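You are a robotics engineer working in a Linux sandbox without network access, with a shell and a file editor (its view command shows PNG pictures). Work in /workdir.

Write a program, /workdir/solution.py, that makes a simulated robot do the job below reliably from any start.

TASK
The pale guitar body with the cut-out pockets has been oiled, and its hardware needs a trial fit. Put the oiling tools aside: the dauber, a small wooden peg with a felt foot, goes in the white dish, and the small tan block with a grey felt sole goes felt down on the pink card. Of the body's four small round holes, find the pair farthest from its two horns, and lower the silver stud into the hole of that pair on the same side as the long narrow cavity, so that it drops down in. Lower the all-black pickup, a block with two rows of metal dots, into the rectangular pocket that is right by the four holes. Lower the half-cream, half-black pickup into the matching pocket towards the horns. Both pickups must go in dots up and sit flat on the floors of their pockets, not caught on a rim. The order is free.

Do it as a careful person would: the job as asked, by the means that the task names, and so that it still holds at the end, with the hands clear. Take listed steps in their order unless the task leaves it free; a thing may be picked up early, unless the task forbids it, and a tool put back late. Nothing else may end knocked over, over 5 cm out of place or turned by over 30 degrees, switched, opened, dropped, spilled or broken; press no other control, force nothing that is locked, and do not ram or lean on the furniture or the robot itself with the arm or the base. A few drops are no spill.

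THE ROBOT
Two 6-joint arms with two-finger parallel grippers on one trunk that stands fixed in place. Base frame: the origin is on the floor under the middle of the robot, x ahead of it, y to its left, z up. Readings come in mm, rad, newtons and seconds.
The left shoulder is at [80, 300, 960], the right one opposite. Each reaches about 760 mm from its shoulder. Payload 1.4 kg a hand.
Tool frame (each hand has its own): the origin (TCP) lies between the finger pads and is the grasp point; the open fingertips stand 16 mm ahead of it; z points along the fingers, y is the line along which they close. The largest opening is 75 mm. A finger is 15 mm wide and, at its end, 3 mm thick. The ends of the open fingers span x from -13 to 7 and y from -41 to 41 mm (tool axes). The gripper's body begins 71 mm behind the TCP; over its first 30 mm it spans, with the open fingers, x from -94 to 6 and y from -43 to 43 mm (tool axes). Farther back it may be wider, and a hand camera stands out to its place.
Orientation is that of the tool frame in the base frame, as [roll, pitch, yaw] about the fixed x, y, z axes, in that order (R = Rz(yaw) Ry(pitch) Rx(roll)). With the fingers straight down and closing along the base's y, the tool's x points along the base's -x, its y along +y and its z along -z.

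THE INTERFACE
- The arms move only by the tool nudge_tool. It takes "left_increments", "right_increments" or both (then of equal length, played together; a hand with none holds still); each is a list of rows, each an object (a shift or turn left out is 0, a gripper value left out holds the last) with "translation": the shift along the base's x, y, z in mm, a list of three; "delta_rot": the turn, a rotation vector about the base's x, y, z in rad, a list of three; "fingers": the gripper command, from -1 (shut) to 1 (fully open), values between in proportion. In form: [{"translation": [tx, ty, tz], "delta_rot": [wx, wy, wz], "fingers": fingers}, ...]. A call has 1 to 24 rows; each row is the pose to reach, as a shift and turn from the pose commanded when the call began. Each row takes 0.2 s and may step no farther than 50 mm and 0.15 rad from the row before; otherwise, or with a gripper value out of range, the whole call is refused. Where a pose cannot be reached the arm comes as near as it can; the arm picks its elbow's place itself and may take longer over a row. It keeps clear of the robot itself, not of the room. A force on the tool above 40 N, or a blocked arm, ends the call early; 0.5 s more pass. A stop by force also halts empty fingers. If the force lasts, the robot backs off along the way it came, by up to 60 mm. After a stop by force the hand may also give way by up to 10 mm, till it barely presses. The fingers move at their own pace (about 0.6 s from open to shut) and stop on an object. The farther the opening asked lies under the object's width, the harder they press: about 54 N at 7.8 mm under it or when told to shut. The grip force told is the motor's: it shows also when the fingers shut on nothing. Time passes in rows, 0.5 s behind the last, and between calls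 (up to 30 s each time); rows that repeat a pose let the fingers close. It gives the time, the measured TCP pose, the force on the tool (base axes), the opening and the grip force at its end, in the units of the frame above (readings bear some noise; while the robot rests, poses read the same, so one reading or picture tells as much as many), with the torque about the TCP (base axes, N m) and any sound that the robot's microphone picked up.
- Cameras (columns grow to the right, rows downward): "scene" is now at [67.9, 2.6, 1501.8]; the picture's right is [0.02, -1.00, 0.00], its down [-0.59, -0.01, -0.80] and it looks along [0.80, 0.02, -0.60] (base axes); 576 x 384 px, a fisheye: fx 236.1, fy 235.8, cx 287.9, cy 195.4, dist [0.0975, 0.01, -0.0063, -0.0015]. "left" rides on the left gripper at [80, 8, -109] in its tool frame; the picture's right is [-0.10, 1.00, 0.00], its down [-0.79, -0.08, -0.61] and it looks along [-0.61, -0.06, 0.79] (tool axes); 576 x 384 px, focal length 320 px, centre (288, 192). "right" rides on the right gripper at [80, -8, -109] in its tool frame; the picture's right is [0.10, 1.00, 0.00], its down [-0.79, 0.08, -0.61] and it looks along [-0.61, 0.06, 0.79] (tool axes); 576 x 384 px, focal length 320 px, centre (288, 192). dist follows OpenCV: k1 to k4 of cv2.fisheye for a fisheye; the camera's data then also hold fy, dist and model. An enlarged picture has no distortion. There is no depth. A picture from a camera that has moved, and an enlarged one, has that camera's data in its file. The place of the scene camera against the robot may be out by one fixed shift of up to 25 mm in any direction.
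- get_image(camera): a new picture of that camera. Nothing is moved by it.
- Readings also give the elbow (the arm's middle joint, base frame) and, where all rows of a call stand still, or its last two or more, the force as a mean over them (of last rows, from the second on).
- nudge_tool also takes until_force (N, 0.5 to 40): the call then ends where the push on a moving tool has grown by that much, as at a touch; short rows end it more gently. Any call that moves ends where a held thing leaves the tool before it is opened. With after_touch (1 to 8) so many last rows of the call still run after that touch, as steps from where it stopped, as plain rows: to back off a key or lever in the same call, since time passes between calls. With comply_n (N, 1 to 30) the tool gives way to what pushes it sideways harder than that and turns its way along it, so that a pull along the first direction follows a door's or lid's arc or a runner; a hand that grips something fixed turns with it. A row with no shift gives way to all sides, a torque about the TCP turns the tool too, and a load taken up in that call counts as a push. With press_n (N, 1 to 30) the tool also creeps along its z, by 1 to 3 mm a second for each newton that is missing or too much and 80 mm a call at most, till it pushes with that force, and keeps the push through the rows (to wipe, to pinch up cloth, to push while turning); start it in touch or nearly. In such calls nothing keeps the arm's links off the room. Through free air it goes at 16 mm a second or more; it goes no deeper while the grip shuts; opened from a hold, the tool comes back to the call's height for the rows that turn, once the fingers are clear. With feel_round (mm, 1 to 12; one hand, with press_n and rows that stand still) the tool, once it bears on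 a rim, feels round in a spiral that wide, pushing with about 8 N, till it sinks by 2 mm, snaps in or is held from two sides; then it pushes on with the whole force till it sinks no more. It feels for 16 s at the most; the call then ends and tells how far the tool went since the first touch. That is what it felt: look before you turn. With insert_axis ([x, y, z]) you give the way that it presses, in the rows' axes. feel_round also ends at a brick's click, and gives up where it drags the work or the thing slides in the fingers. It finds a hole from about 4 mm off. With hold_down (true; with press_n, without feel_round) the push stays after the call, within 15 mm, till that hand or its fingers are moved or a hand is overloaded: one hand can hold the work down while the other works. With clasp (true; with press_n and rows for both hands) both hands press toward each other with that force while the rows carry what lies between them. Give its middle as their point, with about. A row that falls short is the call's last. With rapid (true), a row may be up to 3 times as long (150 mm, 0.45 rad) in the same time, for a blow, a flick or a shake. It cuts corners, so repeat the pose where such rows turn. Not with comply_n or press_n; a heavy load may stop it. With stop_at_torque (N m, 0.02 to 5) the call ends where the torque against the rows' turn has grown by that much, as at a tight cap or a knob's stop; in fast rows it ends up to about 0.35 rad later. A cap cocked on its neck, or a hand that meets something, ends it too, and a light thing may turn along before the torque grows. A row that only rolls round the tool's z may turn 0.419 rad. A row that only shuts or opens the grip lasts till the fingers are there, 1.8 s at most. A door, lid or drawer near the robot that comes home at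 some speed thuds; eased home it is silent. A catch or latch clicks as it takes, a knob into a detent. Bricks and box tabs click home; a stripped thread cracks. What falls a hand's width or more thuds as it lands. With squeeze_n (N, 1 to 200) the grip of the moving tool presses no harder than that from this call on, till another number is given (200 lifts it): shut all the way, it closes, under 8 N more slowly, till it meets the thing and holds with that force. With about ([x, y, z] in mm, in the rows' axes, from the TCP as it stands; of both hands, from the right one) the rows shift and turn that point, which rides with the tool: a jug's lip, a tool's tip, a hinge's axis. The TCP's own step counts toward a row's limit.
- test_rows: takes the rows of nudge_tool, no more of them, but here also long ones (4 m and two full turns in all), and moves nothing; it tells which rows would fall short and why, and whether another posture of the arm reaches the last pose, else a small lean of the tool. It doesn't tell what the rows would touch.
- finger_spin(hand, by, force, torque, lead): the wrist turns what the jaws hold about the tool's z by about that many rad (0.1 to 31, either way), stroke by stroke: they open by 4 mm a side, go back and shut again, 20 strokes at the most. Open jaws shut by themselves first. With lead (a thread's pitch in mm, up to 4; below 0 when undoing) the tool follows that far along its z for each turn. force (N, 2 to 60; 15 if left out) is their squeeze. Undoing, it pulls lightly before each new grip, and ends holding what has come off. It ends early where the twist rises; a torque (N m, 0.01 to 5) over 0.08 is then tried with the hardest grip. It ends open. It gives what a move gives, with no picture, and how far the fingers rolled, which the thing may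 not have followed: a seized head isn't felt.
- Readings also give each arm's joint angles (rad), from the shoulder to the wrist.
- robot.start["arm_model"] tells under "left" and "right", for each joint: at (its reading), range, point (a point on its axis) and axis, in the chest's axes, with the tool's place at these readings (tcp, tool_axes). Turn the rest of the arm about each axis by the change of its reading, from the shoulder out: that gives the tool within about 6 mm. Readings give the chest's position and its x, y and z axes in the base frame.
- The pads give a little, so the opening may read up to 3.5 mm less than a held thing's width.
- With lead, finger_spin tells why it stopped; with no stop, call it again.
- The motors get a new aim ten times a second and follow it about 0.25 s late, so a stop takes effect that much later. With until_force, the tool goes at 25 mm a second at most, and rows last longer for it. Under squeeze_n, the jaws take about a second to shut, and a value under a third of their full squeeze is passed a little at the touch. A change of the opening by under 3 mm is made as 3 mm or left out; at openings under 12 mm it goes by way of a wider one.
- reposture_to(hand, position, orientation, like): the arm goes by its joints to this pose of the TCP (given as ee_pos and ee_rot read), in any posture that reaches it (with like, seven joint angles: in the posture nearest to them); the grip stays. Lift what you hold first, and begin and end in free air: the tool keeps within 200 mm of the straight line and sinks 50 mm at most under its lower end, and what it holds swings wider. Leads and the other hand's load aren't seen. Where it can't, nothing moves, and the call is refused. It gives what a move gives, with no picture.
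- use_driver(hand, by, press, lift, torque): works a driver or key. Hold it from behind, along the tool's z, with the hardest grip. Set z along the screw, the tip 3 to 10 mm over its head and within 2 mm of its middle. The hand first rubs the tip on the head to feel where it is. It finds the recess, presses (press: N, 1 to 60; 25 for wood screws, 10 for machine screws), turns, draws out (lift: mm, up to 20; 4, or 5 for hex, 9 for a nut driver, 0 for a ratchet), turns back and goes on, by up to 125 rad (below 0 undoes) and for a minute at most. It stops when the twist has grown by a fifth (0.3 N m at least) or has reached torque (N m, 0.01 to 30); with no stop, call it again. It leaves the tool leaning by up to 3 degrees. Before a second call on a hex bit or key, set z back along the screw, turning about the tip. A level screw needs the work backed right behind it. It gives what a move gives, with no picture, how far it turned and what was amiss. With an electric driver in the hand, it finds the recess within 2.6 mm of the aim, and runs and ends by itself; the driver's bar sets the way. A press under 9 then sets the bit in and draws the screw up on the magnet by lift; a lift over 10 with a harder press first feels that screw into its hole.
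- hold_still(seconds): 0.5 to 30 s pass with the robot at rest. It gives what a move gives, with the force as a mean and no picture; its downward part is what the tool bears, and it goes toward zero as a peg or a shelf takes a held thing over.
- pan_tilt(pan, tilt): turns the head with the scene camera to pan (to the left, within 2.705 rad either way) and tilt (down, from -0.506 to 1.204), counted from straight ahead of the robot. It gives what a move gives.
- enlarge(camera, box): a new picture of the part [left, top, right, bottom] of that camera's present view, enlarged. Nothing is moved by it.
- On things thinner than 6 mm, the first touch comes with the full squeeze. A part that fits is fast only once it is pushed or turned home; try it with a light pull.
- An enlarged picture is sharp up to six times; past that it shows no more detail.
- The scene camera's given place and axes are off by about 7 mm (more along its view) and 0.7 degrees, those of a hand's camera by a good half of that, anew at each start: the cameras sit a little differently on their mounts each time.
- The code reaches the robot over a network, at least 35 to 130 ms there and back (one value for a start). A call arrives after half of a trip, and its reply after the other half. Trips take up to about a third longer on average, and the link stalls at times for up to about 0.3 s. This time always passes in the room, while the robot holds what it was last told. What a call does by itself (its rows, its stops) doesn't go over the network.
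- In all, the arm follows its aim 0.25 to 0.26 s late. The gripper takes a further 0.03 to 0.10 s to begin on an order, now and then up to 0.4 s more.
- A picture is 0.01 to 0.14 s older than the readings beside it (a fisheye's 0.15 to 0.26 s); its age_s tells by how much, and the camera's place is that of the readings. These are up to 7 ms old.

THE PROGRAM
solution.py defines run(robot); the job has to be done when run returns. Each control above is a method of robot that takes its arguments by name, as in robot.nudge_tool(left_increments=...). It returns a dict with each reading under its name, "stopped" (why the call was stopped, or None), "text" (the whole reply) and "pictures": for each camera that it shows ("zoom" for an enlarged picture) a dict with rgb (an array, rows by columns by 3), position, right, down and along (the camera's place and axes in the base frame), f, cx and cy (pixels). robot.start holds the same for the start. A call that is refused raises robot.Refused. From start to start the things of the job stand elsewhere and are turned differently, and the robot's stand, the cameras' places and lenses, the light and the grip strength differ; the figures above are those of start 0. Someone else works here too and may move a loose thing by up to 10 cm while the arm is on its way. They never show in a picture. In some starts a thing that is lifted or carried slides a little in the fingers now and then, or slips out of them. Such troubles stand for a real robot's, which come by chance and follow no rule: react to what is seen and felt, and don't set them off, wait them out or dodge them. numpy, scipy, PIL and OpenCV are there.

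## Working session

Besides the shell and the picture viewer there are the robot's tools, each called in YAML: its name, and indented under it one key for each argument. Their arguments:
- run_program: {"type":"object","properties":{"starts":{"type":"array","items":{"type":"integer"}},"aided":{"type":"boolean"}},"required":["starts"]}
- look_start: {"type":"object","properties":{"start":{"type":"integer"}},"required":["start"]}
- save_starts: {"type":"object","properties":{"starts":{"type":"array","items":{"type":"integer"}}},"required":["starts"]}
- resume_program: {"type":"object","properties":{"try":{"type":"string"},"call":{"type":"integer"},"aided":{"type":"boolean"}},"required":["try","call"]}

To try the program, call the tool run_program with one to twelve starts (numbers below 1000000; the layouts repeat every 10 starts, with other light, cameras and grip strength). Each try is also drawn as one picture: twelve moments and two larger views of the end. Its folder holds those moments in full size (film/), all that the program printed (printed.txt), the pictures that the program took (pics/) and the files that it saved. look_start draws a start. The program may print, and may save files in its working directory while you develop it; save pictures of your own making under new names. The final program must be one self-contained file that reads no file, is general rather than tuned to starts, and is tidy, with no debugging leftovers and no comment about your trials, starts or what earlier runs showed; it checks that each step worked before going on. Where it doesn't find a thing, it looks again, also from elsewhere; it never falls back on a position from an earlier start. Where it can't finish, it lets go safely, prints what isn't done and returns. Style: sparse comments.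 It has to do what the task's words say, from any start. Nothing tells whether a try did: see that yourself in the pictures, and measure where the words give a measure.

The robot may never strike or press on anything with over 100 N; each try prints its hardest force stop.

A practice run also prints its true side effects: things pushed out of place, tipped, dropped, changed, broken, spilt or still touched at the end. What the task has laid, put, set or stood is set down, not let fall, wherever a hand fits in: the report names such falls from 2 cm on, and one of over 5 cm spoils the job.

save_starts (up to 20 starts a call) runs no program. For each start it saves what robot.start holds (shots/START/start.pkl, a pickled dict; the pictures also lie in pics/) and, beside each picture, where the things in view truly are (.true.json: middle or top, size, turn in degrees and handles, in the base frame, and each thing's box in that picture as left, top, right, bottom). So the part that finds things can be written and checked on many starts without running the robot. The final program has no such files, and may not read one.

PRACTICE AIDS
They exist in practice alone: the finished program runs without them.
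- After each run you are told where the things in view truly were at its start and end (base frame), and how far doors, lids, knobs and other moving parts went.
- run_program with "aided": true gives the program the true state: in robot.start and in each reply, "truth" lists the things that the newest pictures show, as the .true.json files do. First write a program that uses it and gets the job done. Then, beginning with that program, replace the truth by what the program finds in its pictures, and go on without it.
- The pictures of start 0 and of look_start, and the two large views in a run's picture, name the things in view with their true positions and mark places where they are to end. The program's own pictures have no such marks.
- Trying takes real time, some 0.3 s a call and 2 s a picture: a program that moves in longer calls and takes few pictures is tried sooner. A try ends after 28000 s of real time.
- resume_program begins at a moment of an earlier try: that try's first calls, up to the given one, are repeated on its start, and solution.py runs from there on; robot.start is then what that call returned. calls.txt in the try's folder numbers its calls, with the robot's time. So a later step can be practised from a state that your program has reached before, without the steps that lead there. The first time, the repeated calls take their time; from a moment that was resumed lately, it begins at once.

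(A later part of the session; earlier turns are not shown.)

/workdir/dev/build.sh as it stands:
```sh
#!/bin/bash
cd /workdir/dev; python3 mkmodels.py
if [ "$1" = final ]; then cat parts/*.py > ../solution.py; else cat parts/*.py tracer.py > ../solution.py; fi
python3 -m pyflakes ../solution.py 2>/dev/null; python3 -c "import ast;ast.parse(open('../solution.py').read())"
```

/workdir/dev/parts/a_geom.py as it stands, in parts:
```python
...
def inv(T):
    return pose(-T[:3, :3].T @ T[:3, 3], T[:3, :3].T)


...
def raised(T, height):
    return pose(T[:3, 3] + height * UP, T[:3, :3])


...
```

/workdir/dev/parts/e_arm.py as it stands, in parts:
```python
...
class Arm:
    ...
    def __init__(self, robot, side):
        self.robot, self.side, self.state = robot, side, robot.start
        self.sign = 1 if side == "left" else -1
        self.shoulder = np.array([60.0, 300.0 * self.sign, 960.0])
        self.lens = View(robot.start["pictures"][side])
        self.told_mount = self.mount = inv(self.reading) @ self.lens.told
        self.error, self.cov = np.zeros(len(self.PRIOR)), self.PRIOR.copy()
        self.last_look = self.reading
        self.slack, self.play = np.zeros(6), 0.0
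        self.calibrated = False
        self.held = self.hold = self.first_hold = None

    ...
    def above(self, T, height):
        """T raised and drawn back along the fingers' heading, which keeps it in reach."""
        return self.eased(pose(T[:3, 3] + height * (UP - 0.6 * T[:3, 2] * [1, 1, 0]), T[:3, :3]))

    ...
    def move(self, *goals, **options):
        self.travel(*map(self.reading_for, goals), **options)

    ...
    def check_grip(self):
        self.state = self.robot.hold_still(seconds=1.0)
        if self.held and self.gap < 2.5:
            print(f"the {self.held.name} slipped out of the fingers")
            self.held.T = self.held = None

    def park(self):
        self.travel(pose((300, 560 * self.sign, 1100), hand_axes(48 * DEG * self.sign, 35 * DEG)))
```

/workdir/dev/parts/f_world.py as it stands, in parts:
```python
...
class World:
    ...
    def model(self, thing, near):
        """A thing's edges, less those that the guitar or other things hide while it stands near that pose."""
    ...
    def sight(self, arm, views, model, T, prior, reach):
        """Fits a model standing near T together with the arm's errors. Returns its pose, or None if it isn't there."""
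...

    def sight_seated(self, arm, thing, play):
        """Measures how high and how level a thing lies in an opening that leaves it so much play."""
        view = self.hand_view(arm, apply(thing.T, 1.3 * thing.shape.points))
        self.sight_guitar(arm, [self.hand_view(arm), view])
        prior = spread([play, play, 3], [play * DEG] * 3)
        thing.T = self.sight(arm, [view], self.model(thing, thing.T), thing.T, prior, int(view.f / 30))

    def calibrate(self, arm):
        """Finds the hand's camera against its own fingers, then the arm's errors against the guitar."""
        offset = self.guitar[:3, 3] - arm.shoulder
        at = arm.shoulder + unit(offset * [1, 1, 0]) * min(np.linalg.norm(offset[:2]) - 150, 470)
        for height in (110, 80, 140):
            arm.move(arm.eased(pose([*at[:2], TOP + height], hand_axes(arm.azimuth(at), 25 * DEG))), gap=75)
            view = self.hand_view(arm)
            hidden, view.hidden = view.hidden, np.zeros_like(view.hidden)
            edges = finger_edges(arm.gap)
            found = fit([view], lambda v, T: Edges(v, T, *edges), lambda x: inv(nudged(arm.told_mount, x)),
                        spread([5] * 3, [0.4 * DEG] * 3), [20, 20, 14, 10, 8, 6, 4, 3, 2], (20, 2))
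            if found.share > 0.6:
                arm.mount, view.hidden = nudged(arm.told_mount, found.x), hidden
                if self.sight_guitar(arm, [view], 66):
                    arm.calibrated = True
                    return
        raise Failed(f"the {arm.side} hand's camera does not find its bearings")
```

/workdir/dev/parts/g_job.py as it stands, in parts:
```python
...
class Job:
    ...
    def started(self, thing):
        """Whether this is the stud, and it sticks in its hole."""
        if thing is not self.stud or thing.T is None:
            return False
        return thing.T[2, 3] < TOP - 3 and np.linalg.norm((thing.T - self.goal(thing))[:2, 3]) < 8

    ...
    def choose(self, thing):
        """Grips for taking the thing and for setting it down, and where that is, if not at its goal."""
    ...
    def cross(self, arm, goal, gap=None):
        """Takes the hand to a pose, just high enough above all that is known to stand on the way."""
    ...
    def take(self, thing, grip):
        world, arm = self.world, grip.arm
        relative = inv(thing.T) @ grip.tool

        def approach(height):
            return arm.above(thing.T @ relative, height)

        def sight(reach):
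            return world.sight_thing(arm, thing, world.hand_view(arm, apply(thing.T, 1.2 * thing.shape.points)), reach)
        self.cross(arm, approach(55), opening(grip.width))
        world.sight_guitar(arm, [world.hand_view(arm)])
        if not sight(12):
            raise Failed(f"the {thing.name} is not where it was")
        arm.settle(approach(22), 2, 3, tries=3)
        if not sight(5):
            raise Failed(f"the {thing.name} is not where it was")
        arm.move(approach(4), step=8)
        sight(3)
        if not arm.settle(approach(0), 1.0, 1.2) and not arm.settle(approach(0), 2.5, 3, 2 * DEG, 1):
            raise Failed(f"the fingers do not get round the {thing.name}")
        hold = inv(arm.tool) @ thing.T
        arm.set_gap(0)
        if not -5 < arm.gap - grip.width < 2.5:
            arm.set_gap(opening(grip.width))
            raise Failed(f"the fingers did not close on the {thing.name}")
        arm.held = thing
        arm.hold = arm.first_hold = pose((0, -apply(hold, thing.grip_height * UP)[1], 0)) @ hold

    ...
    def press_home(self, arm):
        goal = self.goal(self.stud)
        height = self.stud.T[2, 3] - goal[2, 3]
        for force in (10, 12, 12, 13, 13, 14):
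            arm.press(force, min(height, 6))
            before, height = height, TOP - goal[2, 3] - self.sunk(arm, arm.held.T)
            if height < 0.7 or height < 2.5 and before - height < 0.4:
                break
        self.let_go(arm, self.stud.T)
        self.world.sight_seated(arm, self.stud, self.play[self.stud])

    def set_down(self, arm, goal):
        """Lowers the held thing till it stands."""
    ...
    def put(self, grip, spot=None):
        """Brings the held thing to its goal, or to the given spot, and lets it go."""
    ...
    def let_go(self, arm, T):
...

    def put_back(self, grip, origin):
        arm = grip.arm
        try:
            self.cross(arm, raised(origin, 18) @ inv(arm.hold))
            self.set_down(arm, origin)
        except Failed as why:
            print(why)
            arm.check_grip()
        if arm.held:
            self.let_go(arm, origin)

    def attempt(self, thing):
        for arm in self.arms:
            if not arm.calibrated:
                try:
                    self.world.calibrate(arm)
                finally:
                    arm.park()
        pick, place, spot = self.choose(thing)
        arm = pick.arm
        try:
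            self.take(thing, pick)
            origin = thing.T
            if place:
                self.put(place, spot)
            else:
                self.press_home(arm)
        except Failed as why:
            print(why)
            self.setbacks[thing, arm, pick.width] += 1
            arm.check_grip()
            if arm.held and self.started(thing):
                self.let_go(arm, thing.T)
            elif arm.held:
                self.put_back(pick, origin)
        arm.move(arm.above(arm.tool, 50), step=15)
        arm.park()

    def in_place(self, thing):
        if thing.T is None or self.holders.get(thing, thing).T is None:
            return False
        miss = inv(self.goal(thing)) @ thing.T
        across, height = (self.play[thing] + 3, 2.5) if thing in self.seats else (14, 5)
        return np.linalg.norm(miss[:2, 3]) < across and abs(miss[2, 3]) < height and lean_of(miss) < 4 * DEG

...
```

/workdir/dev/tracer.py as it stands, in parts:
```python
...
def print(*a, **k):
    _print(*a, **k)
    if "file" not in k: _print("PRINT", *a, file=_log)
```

```bash
cd /workdir; grep -h "^seated" runs/03[5-8]*/trace.txt | grep stud | cut -c1-200; echo; for d in runs/037* runs/038*; do echo $d; awk '/choose stud/{c++} c>=2' $d/trace.txt | grep -E "held|PRESS|choose" | sed -E 's/#[0-9]+ share ([0-9.]+).*\] \[[^]]*\] (\[[^]]*\] yaw)/\1 \2/' | cut -c1-170; done
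```

```text
seated stud #164 share 0.98 hits 696 moved(cam) [ 0.1  0.7 -0. ] [-0.   0.1 -0. ] [-46.2  85.3 -25.3] yaw 26.6 lean 0.1
seated stud #140 share 0.97 hits 660 moved(cam) [-0.3  0.  -0.4] [-0.  -0.  -0.1] [-47.5  85.  -24.8] yaw 27.2 lean 0.6
seated stud #163 share 1.00 hits 628 moved(cam) [-0.1  0.6 -0.1] [-0. -0.  0.] [-46.9  84.5 -25. ] yaw 35.4 lean 1.2
seated stud #152 share 0.95 hits 684 moved(cam) [0.3 0.6 0.2] [-0.   0.1 -0. ] [-46.   85.1 -11.8] yaw 25.5 lean 2.0
seated stud #174 share 0.99 hits 687 moved(cam) [0.2 0.1 0.1] [-0.  0.  0.] [-46.9  85.5 -24.9] yaw 25.7 lean 0.5
seated stud #142 share 0.94 hits 633 moved(cam) [-0.2  0.2 -0.2] [-0. -0. -0.] [-46.3  85.  -25.6] yaw 25.7 lean 0.0
seated stud #226 share 0.98 hits 565 moved(cam) [-0.7  0.1 -0.2] [ 0.  -0.  -0.1] [-47.3  84.7 -25. ] yaw 28.0 lean 0.4
seated stud #180 share 0.94 hits 380 moved(cam) [0.1 1.  0.1] [-0.1  0.  -0. ] [-45.8  85.4 -25.6] yaw 27.1 lean 0.2
seated stud #138 share 0.96 hits 622 moved(cam) [-0.5 -0.4  0.1] [-0.  -0.1 -0. ] [-46.9  84.7 -25. ] yaw 28.8 lean 0.5
seated stud #150 share 0.98 hits 585 moved(cam) [-0.6  1.   0.2] [ 0.  -0.1  0.1] [-46.8  85.1 -25. ] yaw 27.1 lean 0.3
seated stud #138 share 0.97 hits 650 moved(cam) [-0.5  0.1 -0.1] [ 0. -0. -0.] [-45.6  84.3 -23.8] yaw 27.5 lean 0.5
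seated stud #192 share 0.98 hits 623 moved(cam) [ 0.6 -0.2  0.1] [ 0.  0. -0.] [-47.   85.4 -24.9] yaw 26.9 lean 0.3
seated stud #142 share 0.99 hits 743 moved(cam) [-1.8 -0.1 -0.5] [-0.  -0.2  0. ] [-47.4  85.1 -24.8] yaw 28.7 lean 0.5

runs/037_start30
choose stud ('left', '0.1 0.0', '[-52.   87.4  36.4] head -27.7 tilt 42.5 roll -0.0', None, False)
PRESS [10  6] F [4.3, -2.3, 1.0]  
  held 0.92 [-47.1  84.   -7.8] yaw 26.2 lean 1.5 pad in thing [-0.5  0.9 39.8] 
PRESS [12  6] F [-5.7, 2.3, -0.2]  
  held 0.97 [-46.1  84.9 -12.2] yaw 26.4 lean 1.1 pad in thing [-0.7  0.9 39.8] 
PRESS [12  6] F [9.1, -4.7, 2.9]  
  held 0.91 [-46.3  84.4 -13.6] yaw 26.3 lean 0.5 pad in thing [-0.7  0.9 39.8] 
PRESS [13  6] F [4.5, -1.8, -0.9]  
  held 0.91 [-45.7  85.  -18.1] yaw 26.4 lean 0.5 pad in thing [-0.7  1.  39.8] 
PRESS [13  6] F [-2.6, 1.9, -0.4]  
  held 0.86 [-46.   85.3 -25.2] yaw 26.5 lean 0.2 pad in thing [-0.6  0.8 39.7] 
PRESS [14.   0.8] F [0.7, -0.2, 1.5] stopped in row 11 (left hand): the arm was blocked; the commanded pose is now the measured one 
  held 0.88 [-45.9  85.7 -26.3] yaw 26.6 lean 0.0 pad in thing [-0.6  0.8 39.7] 
runs/037_start31
choose stud ('left', '0.0 0.0', '[-50.7  87.9  35.1] head -30.1 tilt 37.5 roll -0.0', None, False)
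PRESS [10  6] F [4.1, -3.1, 1.7]  
  held 0.92 [-47.4  84.  -12.8] yaw 27.4 lean 1.6 pad in thing [-0.6  0.7 38.6] 
PRESS [12  6] F [5.3, -2.4, -0.4]  
  held 0.89 [-48.   84.4 -20.2] yaw 27.2 lean 0.8 pad in thing [-0.4  0.4 38.5] 
PRESS [12.   5.8] F [-8.5, 3.5, -2.3]  
  held 0.88 [-47.1  85.4 -24.5] yaw 27.2 lean 0.5 pad in thing [-0.5  0.7 38.5] 
PRESS [13.   1.4] F [-4.8, 2.3, -0.4]  
  held 0.86 [-47.7  84.7 -24.8] yaw 27.2 lean 0.5 pad in thing [-0.6  0.8 38.6] 
runs/037_start32
choose stud ('left', '0.0 0.0', '[-49.9  87.7  39.7] head -28.0 tilt 30.0 roll -0.0', None, False)
PRESS [10  6] F [2.6, -3.0, 2.3]  
  held 0.96 [-48.5  84.2 -13.6] yaw 35.5 lean 1.8 pad in thing [ 0.  -0.4 39.6] 
PRESS [12  6] F [-4.8, 1.5, -0.4]  
  held 0.92 [-47.2  84.4 -25.3] yaw 35.4 lean 1.2 pad in thing [-0.1 -0.1 39.7] 
runs/037_start33
choose stud ('left', '0.0 0.0', '[-52.1  86.3  39.9] head -22.9 tilt 37.5 roll 0.0', None, False)
PRESS [10  6] F [-8.5, 3.8, 0.2]  
  held 0.77 [-46.9  84.1  -5.3] yaw 25.0 lean 3.3 pad in thing [ 0.7 -0.4 40.7] 
PRESS [12  6] F [-4.8, 2.2, -0.4]  
  held 0.96 [-45.9  85.   -7. ] yaw 25.1 lean 3.6 pad in thing [ 0.7 -0.4 40.7] 
PRESS [12  6] F [-7.9, 3.9, 0.4]  
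  held 0.97 [-45.8  85.6  -8.9] yaw 25.3 lean 3.6 pad in thing [ 0.6 -0.3 40.7] 
PRESS [13  6] F [-0.3, 1.7, 0.1]  
  held 0.95 [-46.3  84.5  -9.5] yaw 25.2 lean 3.4 pad in thing [ 0.6 -0.4 40.7] 
PRESS [13  6] F [-7.7, 3.2, -0.5]  
  held 0.95 [-45.7  85.8 -11. ] yaw 25.4 lean 3.0 pad in thing [ 0.6 -0.3 40.7] 
PRESS [14  6] F [-5.3, 3.3, 0.1]  
  held 0.95 [-46.3  84.4 -12. ] yaw 25.4 lean 2.5 pad in thing [ 0.6 -0.4 40.7] 
choose stud ('left', '0.0 0.0', '[-51.6  86.8  32.2] head -22.8 tilt 37.5 roll 0.0', None, False)
PRESS [10  6] F [-4.4, 1.2, -0.2]  
  held 0.94 [-46.4  84.6 -12.9] yaw 25.6 lean 1.3 pad in thing [-0.   0.3 38.5] 
PRESS [12  6] F [-7.9, 3.1, -0.1]  
  held 0.96 [-45.8  84.8 -17.7] yaw 25.7 lean 0.8 pad in thing [ 0.1  0.2 38.5] 
PRESS [12  6] F [-4.5, 1.7, 0.1]  
  held 0.88 [-45.9  85.5 -22. ] yaw 25.6 lean 0.6 pad in thing [ 0.3 -0.  38.3] 
PRESS [13.   3.8] F [-1.6, 0.2, 0.4]  
  held 0.88 [-47.3  84.9 -25.2] yaw 25.6 lean 0.6 pad in thing [ 0.7 -0.5 38.1] 
runs/037_start34
choose stud ('left', '0.1 0.0', '[-51.4  87.1  35.1] head -23.4 tilt 42.5 roll 0.0', None, False)
PRESS [10  6] F [-3.8, 0.5, 0.5]  
  held 0.94 [-45.6  83.9 -18.2] yaw 25.7 lean 0.5 pad in thing [ 0.5 -0.4 38.7] 
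PRESS [12  6] F [3.0, -1.8, 0.3]  
  held 0.87 [-45.7  84.7 -24.9] yaw 25.7 lean 0.1 pad in thing [ 0.6 -0.5 38.6] 
PRESS [12.   0.8] F [-4.6, 1.5, -0.1]  
  held 0.90 [-46.3  84.9 -25.6] yaw 25.7 lean 0.0 pad in thing [ 0.7 -0.6 38.6] 
runs/037_start35
choose stud ('left', '0.1 0.0', '[-51.   87.7  35.7] head -29.6 tilt 40.0 roll -0.0', None, False)
PRESS [10  6] F [3.6, -2.6, 0.2]  
  held 0.81 [-45.6  82.  -24.7] yaw 28.1 lean 0.7 pad in thing [ 0.2 -0.3 41.9] 
PRESS [12.   1.2] F [6.1, -4.2, 1.1]  
  held 0.95 [-47.4  84.  -25.7] yaw 28.0 lean 0.2 pad in thing [ 0.6 -1.  41.5] 
runs/038_start36
choose stud ('right', '0.1 0.0', '[-50.9  82.1  36.7] head 27.3 tilt 42.5 roll 0.0', None, False)
PRESS [10  6] F [-7.4, -2.8, -0.7]  
  held 0.99 [-45.   83.9  -7.7] yaw 27.2 lean 1.5 pad in thing [ 0.3  0.1 38.5] 
PRESS [12  6] F [-6.5, -4.0, 1.0]  
  held 0.96 [-46.9  87.1  -8.5] yaw 27.4 lean 1.6 pad in thing [ 0.3  0.1 38.5] 
PRESS [12  6] F [-3.5, -1.7, -0.3]  
  held 0.97 [-45.8  85.6  -9.8] yaw 27.2 lean 1.6 pad in thing [ 0.3  0.1 38.5] 
PRESS [13  6] F [0.4, 0.4, 1.0] stopped in row 11 (right hand): the arm was blocked; the commanded pose is now the measured one 
  held 0.98 [-45.7  85.6 -12.8] yaw 27.2 lean 0.8 pad in thing [ 0.2  0.1 38.5] 
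PRESS [13  6] F [0.2, -1.0, 0.4] stopped in row 11 (right hand): the arm was blocked; the commanded pose is now the measured one 
  held 0.92 [-46.   86.3 -26.1] yaw 27.2 lean 0.3 pad in thing [ 0.1  0.  38.5] 
runs/038_start37
choose stud ('left', '0.0 0.0', '[-50.9  87.6  36.5] head -30.1 tilt 35.0 roll 0.0', None, False)
PRESS [10  6] F [-1.7, 0.7, 0.1]  
  held 0.94 [-46.5  84.9 -10.2] yaw 28.6 lean 0.4 pad in thing [ 0.   0.1 39.7] 
PRESS [12  6] F [6.1, -2.8, 0.4]  
  held 0.90 [-48.2  82.7 -18.7] yaw 28.5 lean 0.1 pad in thing [ 0.1 -0.2 39.6] 
PRESS [12  6] F [8.7, -5.1, 0.7]  
  held 0.89 [-46.8  84.5 -24.9] yaw 28.7 lean 0.4 pad in thing [-0.   0.1 39.7] 
PRESS [13.   1.1] F [11.0, -6.2, 1.2]  
  held 0.94 [-47.1  84.1 -25.2] yaw 28.7 lean 0.5 pad in thing [ 0.   0.  39.6] 
runs/038_start38
choose stud ('left', '0.0 0.0', '[-50.3  87.4  35.7] head -25.5 tilt 30.0 roll 0.0', None, False)
PRESS [10  6] F [-1.6, -0.1, -0.5]  
  held 0.88 [-46.6  85.  -20.5] yaw 27.0 lean 0.5 pad in thing [-0.2  0.1 40.1] 
PRESS [12.   5.9] F [-3.9, 0.4, 0.6]  
  held 0.88 [-46.6  85.  -24.6] yaw 27.0 lean 0.5 pad in thing [-0.2  0.2 40.2] 
PRESS [12.   1.1] F [-7.8, 4.4, 0.0]  
  held 0.89 [-47.2  84.6 -24.9] yaw 27.0 lean 0.2 pad in thing [-0.2  0.1 40.1] 
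runs/038_start39
choose stud ('left', '0.0 0.0', '[-50.7  87.5  38.1] head -29.7 tilt 35.0 roll -0.0', None, False)
PRESS [10  6] F [6.2, -3.3, 0.6]  
  held 1.00 [-47.   84.   -8.8] yaw 27.7 lean 1.9 pad in thing [ 0.1 -0.  36.1] 
PRESS [12  6] F [0.1, -0.2, 0.5]  
  held 0.92 [-46.3  84.8 -14.2] yaw 27.6 lean 1.1 pad in thing [ 0.1  0.1 36.1] 
PRESS [12  6] F [8.3, -4.7, 1.1]  
  held 0.94 [-46.   83.6 -23.1] yaw 27.5 lean 0.2 pad in thing [-0.3  0.5 36.2] 
PRESS [13.   2.4] F [-6.6, 2.5, 0.6]  
  held 0.97 [-45.6  84.6 -24.1] yaw 27.5 lean 0.4 pad in thing [-0.5  0.8 36.3] 
runs/038_start42
choose stud ('left', '0.0 0.0', '[-50.4  87.7  36. ] head -30.9 tilt 32.5 roll 0.0', None, False)
PRESS [10  6] F [-4.3, 2.5, -5.2]  
  held 0.95 [-48.   84.9 -13. ] yaw 26.7 lean 0.6 pad in thing [ 0.2 -0.5 38.8] 
PRESS [12  6] F [-4.3, 1.9, -0.1]  
  held 0.90 [-47.1  86.  -18.8] yaw 26.7 lean 0.8 pad in thing [ 0.2 -0.6 38.8] 
PRESS [12  6] F [5.2, -4.0, -1.1]  
  held 0.81 [-47.4  85.1 -22. ] yaw 26.7 lean 0.8 pad in thing [ 0.  -0.4 38.8] 
PRESS [13.   3.5] F [-0.2, 0.0, 0.4]  
  held 0.97 [-47.1  85.5 -25.3] yaw 26.6 lean 0.5 pad in thing [ 0.1 -0.4 38.8] 
PRESS [13.   0.9] F [7.4, -5.6, 1.2]  
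  held 0.85 [-47.1  84.9 -24.7] yaw 26.9 lean 0.4 pad in thing [ 0.2 -0.6 38.8] 
runs/038_start45
choose stud ('left', '0.1 0.0', '[-51.3  87.8  36.6] head -29.8 tilt 40.0 roll 0.0', None, False)
PRESS [10  6] F [1.4, -0.9, -0.2]  
  held 0.92 [-46.4  85.1 -12.7] yaw 28.9 lean 1.7 pad in thing [-0.6  0.6 40.3] 
PRESS [12  6] F [-3.6, 2.6, 0.4]  
  held 0.92 [-47.1  84.4 -25.1] yaw 28.8 lean 0.3 pad in thing [-0.5  0.5 40.2] 
PRESS [12.   1.2] F [-7.0, 4.3, -0.2]  
  held 0.89 [-47.1  84.7 -24.4] yaw 28.7 lean 0.5 pad in thing [-0.4  0.3 40.2] 
```

```bash
cd /workdir; cp -r dev/parts dev/parts_old_4; python3 - <<'E'
p='dev/parts/g_job.py'
s=open(p).read()

s=s.replace('''    def put_back(self, grip, origin):
        arm = grip.arm
        try:
            self.cross(arm, raised(origin, 18) @ inv(arm.hold))
            self.set_down(arm, origin)
        except Failed as why:
            print(why)
            arm.check_grip()
        if arm.held:
            self.let_go(arm, origin)

    def attempt(self, thing):
        for arm in self.arms:
            if not arm.calibrated:
                try:
                    self.world.calibrate(arm)
                finally:
                    arm.park()
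        pick, place, spot = self.choose(thing)
        arm = pick.arm
        try:
            self.take(thing, pick)
            origin = thing.T
            if place:
                self.put(place, spot)
            else:
                self.press_home(arm)
        except Failed as why:
            print(why)
            self.setbacks[thing, arm, pick.width] += 1
            arm.check_grip()
            if arm.held and self.started(thing):
                self.let_go(arm, thing.T)
            elif arm.held:
                self.put_back(pick, origin)
        arm.move(arm.above(arm.tool, 50), step=15)
        arm.park()
''','''    def put_back(self, arm):
        """Sets the held thing down where it was taken, unless it is the stud and sticks in its hole."""
        if self.started(arm.held):
            self.let_go(arm, arm.held.T)
        else:
            self.cross(arm, raised(arm.origin, 18) @ inv(arm.hold))
            self.set_down(arm, arm.origin)
            self.let_go(arm, arm.origin)

    def withdraw(self, arm):
        """Frees the hand and takes it out of the way."""
        for chances in range(4, -1, -1):
            try:
                if arm.held:
                    arm.check_grip()
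                if arm.held and chances > 1:
                    self.put_back(arm)
                elif arm.held:
                    self.let_go(arm, arm.tool @ arm.hold)
                arm.move(arm.above(arm.tool, 50), step=15)
                arm.park()
                return
            except Failed as why:
                print(why)

    def attempt(self, thing):
        for arm in self.arms:
            if not arm.calibrated:
                try:
                    self.world.calibrate(arm)
                finally:
                    self.withdraw(arm)
        pick, place, spot = self.choose(thing)
        try:
            self.take(thing, pick)
            if place:
                self.put(place, spot)
            else:
                self.press_home(pick.arm)
        except Failed as why:
            print(why)
            self.setbacks[thing, pick.arm, pick.width] += 1
        finally:
            self.withdraw(pick.arm)
''')
s=s.replace('''        arm.held = thing
''','''        arm.held, arm.origin = thing, thing.T
''')
s=s.replace('''        across, height = (self.play[thing] + 3, 2.5) if thing in self.seats else (14, 5)
''','''        across = self.play.get(thing, 11) + 3
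        height = {self.stud: 1.6, self.cream: 2.5, self.black: 2.5}.get(thing, 5)
''')
s=s.replace("if height < 0.7 or height < 2.5 and before - height < 0.4:","if height < 0.7 or height < 3 and before - height < 0.4:")
open(p,'w').write(s)
p='dev/parts/e_arm.py'
s=open(p).read()
s=s.replace("self.held = self.hold = self.first_hold = None","self.held = self.hold = self.first_hold = self.origin = None")
open(p,'w').write(s)
E
grep -h "^seated" runs/03[5-8]*/trace.txt | grep pickup | sed -E 's/#[0-9]+ share.*\] \[[^]]*\] (\[[^]]*\] yaw)/\1/' | sort | cut -c1-120; grep -h "^LOOK" runs/03[5-8]*/trace.txt | awk '{print $2}' | sort | uniq -c
```

```text
seated black pickup #82 share 0.77 hits 502 moved(cam) [-0.1 -0.2  1.3] [-0.2  0.1  0.1] False
seated black pickup #82 share 0.96 hits 649 moved(cam) [-1.  -0.7  1.3] [-0.1 -0.1 -0.1] False
seated black pickup [ -4.7   1.6 -17.8] yaw 0.9 lean 0.7
seated black pickup [ -4.7   2.5 -17.8] yaw 1.7 lean 0.8
seated black pickup [ -4.8   3.3 -17.9] yaw 2.0 lean 0.9
seated black pickup [ -5.    1.2 -18.1] yaw 0.8 lean 1.2
seated black pickup [ -5.3  -0.1 -16.1] yaw -0.3 lean 1.2
seated black pickup [ -5.4  -0.3 -17. ] yaw -0.9 lean 0.5
seated black pickup [ -5.5   0.9 -18.5] yaw -179.1 lean 1.2
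seated black pickup [ -6.8   0.3 -17.8] yaw 0.2 lean 0.4
seated black pickup [ -7.5   4.9 -15.7] yaw 1.2 lean 1.6
seated black pickup [ -7.7   2.1 -16.8] yaw 0.2 lean 0.4
seated cream and black pickup [ -3.8 -96.8 -16.6] yaw -0.3 lean 0.6
seated cream and black pickup [ -3.9 -97.6 -16.3] yaw 0.1 lean 0.8
seated cream and black pickup [ -4.4 -97.2 -16.9] yaw 0.9 lean 0.8
seated cream and black pickup [ -4.6 -97.5 -16.4] yaw 1.5 lean 0.7
seated cream and black pickup [ -4.7 -98.6 -16.4] yaw 0.4 lean 0.8
seated cream and black pickup [ -4.8 -97.1 -16.6] yaw 0.5 lean 0.7
seated cream and black pickup [ -5.3 -97.2 -16.5] yaw 0.5 lean 0.8
seated cream and black pickup [ -5.3 -98.3 -16.5] yaw 0.8 lean 0.7
seated cream and black pickup [ -5.8 -98.7 -17.1] yaw 0.2 lean 1.2
seated cream and black pickup [ -6.1 -98.  -16.5] yaw 0.3 lean 0.7
seated cream and black pickup [ -6.3 -96.4 -16.4] yaw 0.8 lean 0.7
seated cream and black pickup [ -8.4 -96.1 -16.5] yaw 0.1 lean 0.7
    103 black
     75 cream
     12 dauber
     12 felt
    524 stud
```

```bash
cd /workdir; python3 - <<'E'
p='dev/parts/f_world.py'
s=open(p).read()
old='''        thing.T = self.sight(arm, [view], self.model(thing, thing.T), thing.T, prior, int(view.f / 30))
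'''
assert old in s
print(s[s.index('def sight_seated'):s.index('def calibrate')])
E
for r in runs/03[5-8]*; do if grep -q "seated black.*False" $r/trace.txt; then echo $r; grep -B8 -A16 "seated black.*False" $r/trace.txt | cut -c1-200; fi; done
```

```text
def sight_seated(self, arm, thing, play):
        """Measures how high and how level a thing lies in an opening that leaves it so much play."""
        view = self.hand_view(arm, apply(thing.T, 1.3 * thing.shape.points))
        self.sight_guitar(arm, [self.hand_view(arm), view])
        prior = spread([play, play, 3], [play * DEG] * 3)
        thing.T = self.sight(arm, [view], self.model(thing, thing.T), thing.T, prior, int(view.f / 30))

    
runs/037_start33
    send l 4 t 224.9 miss [-0.1  0.4 -0.5] gap 33.3 F [6.4, -4.9, -0.2] room 0.55 [-26.4   1.2  18.4] head 1.6 tilt 55.2 roll 0.0  
  held #79 share 0.87 hits 276 moved(cam) [-0.7 -2.2 -2. ] [ 2.3 -1.3  0.1] [-6.2  1.4 -5. ] yaw 0.6 lean 0.6 pad in thing [-13.4   0.3  20.7] 
  guitar True #80 share 0.90 hits 462 moved(cam) [-0.1  0.2 -0.7] [0.1 0.  0. ] tool [-25.7   1.3  18.2] head 1.6 tilt 55.3 roll -0.0
LOOK black  along -0.14 across 0.13 over -5.14 rot [ 0.4 -0.5  0.1] elev 6 slide [ 2.1 -0.2  0.   0.7  2.4  0.8]
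insert_pickup ok
    send l 2 t 226.6 miss [ 1.2 -0.9  3.6] gap 45.2 F [1.3, -0.4, -2.3] room 0.54 [-24.4   0.3  21.7] head 1.8 tilt 55.8 roll -0.3  
    send l 4 t 228.1 miss [ 4.3 -0.8  7.3] gap 45.2 F [0.0, 1.0, -2.5] room 0.52 [-32.3  -1.2  53.8] head 1.9 tilt 57.2 roll -1.2  
  guitar True #81 share 0.96 hits 649 moved(cam) [-1.  -0.7  1.3] [-0.1 -0.1 -0.1] tool [-33.5  -0.3  54.5] head 2.0 tilt 57.1 roll -1.1
seated black pickup #82 share 0.96 hits 649 moved(cam) [-1.  -0.7  1.3] [-0.1 -0.1 -0.1] False
put ok
    send l 4 t 229.9 miss [ 1.3 -0.7  7.5] gap 45.2 F [-0.2, 0.2, -2.8] room 0.37 [-57.3  -1.7 111.9] head 2.1 tilt 57.4 roll -1.2  
    send l 24 t 235.4 miss [-1.6  4.6  9.9] gap 45.2 F [6.6, 0.5, 5.3] room 0.83 [-129.1  436.2  146.9] head 31.1 tilt 42.9 roll 0.1  
    send l 15 t 239.0 miss [-1.3 -0.4  4.7] gap 45.2 F [0.4, -2.0, -2.5] room 0.88 [-311.7  566.   166.3] head 49.0 tilt 33.9 roll -2.2  
survey #83 share 1.00 hits 1417 moved(cam) [ 0. -0.  0.] [-0.  0.  0.] [639.6  -7.9 942. ] 
inspect dauber #84 share 0.95 hits 104 moved(cam) [ 0. -0.  0.] [-0.  0. -0.] [  15.9 -326.1  -38.5] yaw -21.4 lean 0.0
inspect felt block #85 share 0.98 hits 180 moved(cam) [-0. -0.  0.] [ 0. -0. -0.] [-122.8  377.6  -40. ] yaw 107.1 lean 0.0
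inspect cream and black pickup #86 share 0.89 hits 270 moved(cam) [ 0. -0.  0.] [0. 0. 0.] [ -5.5 -98.7 -17.1] yaw 0.4 lean 1.2
inspect black pickup #87 share 0.91 hits 299 moved(cam) [ 0.1 -0.1  0.1] [-0.  0.  0.] [ -6.1   2.5 -18. ] yaw 2.0 lean 0.0
inspect stud #88 share 0.82 hits 66 moved(cam) [ 0. -0.  0.] [-0.  0. -0.] [ -21.7 -193.4  -42. ] yaw -0.1 lean 0.0
inspect white dish #89 share 0.91 hits 182 moved(cam) [ 0. -0.  0.] [-0. -0.  0.] [  12.7 -325.6  -42.1] yaw -0.1 lean 0.0
inspect pink card #90 share 1.00 hits 241 moved(cam) [-0. -0. -0.] [-0. -0. -0.] [-124.5  376.4  -41.9] yaw 106.9 lean 0.0
choose stud ('right', '0.4 0.7', '[ -28.2 -194.5   -6. ] head 10.0 tilt 55.0 roll 0.0', '[-52.4  80.6  36. ] head 35.2 tilt 55.0 roll -0.0', False)
    send r 24 t 251.3 miss [0.3 4.  0.3] gap 31.5 F [-5.0, -1.1, -2.1] room 1.16 [ -61.8 -239.    59. ] head 5.6 tilt 53.6 roll -0.4  
    send r 2 t 252.3 miss [-0.3  0.   1.5] gap 31.5 F [-1.3, -1.0, 0.6] room 1.16 [ -54.4 -197.7   50.7] head 10.6 tilt 55.1 roll -0.4  
  guitar True #91 share 0.95 hits 378 moved(cam) [ 0.7  0.4 -0.5] [-0.1  0.   0.1] tool [ -53.9 -198.1   50.9] head 10.5 tilt 55.0 roll -0.5
runs/037_start34
    send l 4 t 223.9 miss [-0.4  0.6  0.8] gap 33.6 F [5.0, -4.2, 1.7] room 0.33 [-26.2   2.   18.3] head 0.7 tilt 54.8 roll 0.1  
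  held #79 share 0.81 hits 254 moved(cam) [-0.3  0.3 -0.4] [ 0.7 -0.5 -0.1] [-6.   2.  -3.7] yaw 0.3 lean 0.8 pad in thing [-13.9   0.2  19. ] 
  guitar True #80 share 0.78 hits 396 moved(cam) [ 0.  -0.5  0.4] [ 0. -0.  0.] tool [-26.6   1.9  18.6] head 0.7 tilt 54.8 roll 0.1
LOOK black  along -0.95 across 0.62 over -3.32 rot [ 0.2  0.7 -0.2] elev 8 slide [-0.2 -0.2 -0.4  0.3  0.7  0.2]
insert_pickup ok
    send l 2 t 225.6 miss [ 3.5 -1.5  3.8] gap 45.5 F [5.6, -4.2, -0.3] room 0.32 [-23.2   0.4  22.6] head 0.8 tilt 55.7 roll -0.7  
    send l 4 t 227.0 miss [ 4.2 -4.2  5.3] gap 45.5 F [-0.4, 1.8, -3.1] room 0.23 [-30.2  -1.2  53. ] head 1.1 tilt 56.4 roll -0.8  
  guitar True #81 share 0.77 hits 502 moved(cam) [-0.1 -0.2  1.3] [-0.2  0.1  0.1] tool [-31.3  -0.9  53.2] head 1.0 tilt 56.2 roll -0.9
seated black pickup #82 share 0.77 hits 502 moved(cam) [-0.1 -0.2  1.3] [-0.2  0.1  0.1] False
put ok
    send l 4 t 228.9 miss [-1.2 -0.6  7.3] gap 45.5 F [9.8, -8.8, 4.3] room 0.26 [-57.6  -1.6 110.6] head 0.9 tilt 58.7 roll -2.4  
    send l 24 t 234.3 miss [-1.2  2.8  6.2] gap 45.5 F [6.7, 0.6, 4.5] room 0.84 [-135.8  442.2  153.9] head 31.2 tilt 48.0 roll -0.3  
    send l 15 t 238.0 miss [-0.8 -1.6  0.6] gap 45.5 F [3.5, 1.9, 1.3] room 0.90 [-323.6  575.3  175.4] head 49.8 tilt 40.0 roll -1.2  
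survey #83 share 1.00 hits 1413 moved(cam) [-0.  0.  0.] [-0. -0. -0.] [623.9  -4.  942. ] 
inspect dauber #84 share 0.96 hits 106 moved(cam) [ 0.  0. -0.] [-0.  0. -0.] [ -20.7 -392.1  -38.5] yaw -29.5 lean 0.0
inspect felt block #85 share 0.98 hits 170 moved(cam) [-0. -0. -0.] [-0. -0. -0.] [-109.8  424.4  -40. ] yaw 171.4 lean 0.0
inspect cream and black pickup #86 share 0.82 hits 250 moved(cam) [-0. -0.  0.] [0. 0. 0.] [ -4.5 -98.7 -16.4] yaw 0.3 lean 0.8
inspect black pickup #87 share 0.85 hits 252 moved(cam) [-1.4  1.8 -1.7] [0.  0.2 0.2] [ -7.8   2.8 -18. ] yaw 0.2 lean 0.0
inspect stud #88 share 0.82 hits 64 moved(cam) [-0. -0.  0.] [-0.  0. -0.] [ -21.5 -193.3  -42. ] yaw -0.4 lean 0.0
inspect white dish #89 share 0.96 hits 188 moved(cam) [ 0. -0.  0.] [-0. -0.  0.] [ -25.  -393.2  -42.1] yaw -0.4 lean 0.0
inspect pink card #90 share 1.00 hits 226 moved(cam) [-0. -0.  0.] [-0. -0. -0.] [-111.8  424.   -42.1] yaw 171.7 lean 0.0
choose stud ('right', '0.3 0.3', '[ -27.9 -194.5   -5.7] head 10.2 tilt 52.5 roll 0.0', '[-52.2  80.6  36.3] head 35.9 tilt 52.5 roll 0.0', False)
    send r 24 t 248.7 miss [-1.3  2.5  4.4] gap 31.5 F [-1.0, -1.2, 1.0] room 1.16 [ -61.6 -239.9   62.2] head 5.5 tilt 50.7 roll -0.2  
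    send r 2 t 249.7 miss [ 0.9  0.8 -0.7] gap 31.5 F [-6.6, -2.2, -1.5] room 1.17 [ -53.6 -198.4   52.9] head 10.0 tilt 52.4 roll -0.3  
  guitar True #91 share 0.91 hits 386 moved(cam) [-0.5 -0.5 -0.6] [-0.1  0.1 -0.2] tool [ -53.2 -197.9   52.8] head 10.0 tilt 52.3 roll -0.1
```

```bash
cd /workdir; python3 - <<'E'
p='dev/parts/f_world.py'
s=open(p).read()
old='''        thing.T = self.sight(arm, [view], self.model(thing, thing.T), thing.T, prior, int(view.f / 30))
'''
new='''        T = self.sight(arm, [view], self.model(thing, thing.T), thing.T, prior, int(view.f / 30))
        if T is not None:
            thing.T = T
'''
s=s.replace(old,new)
open(p,'w').write(s)
E
dev/build.sh
```

```text
(no output)
```

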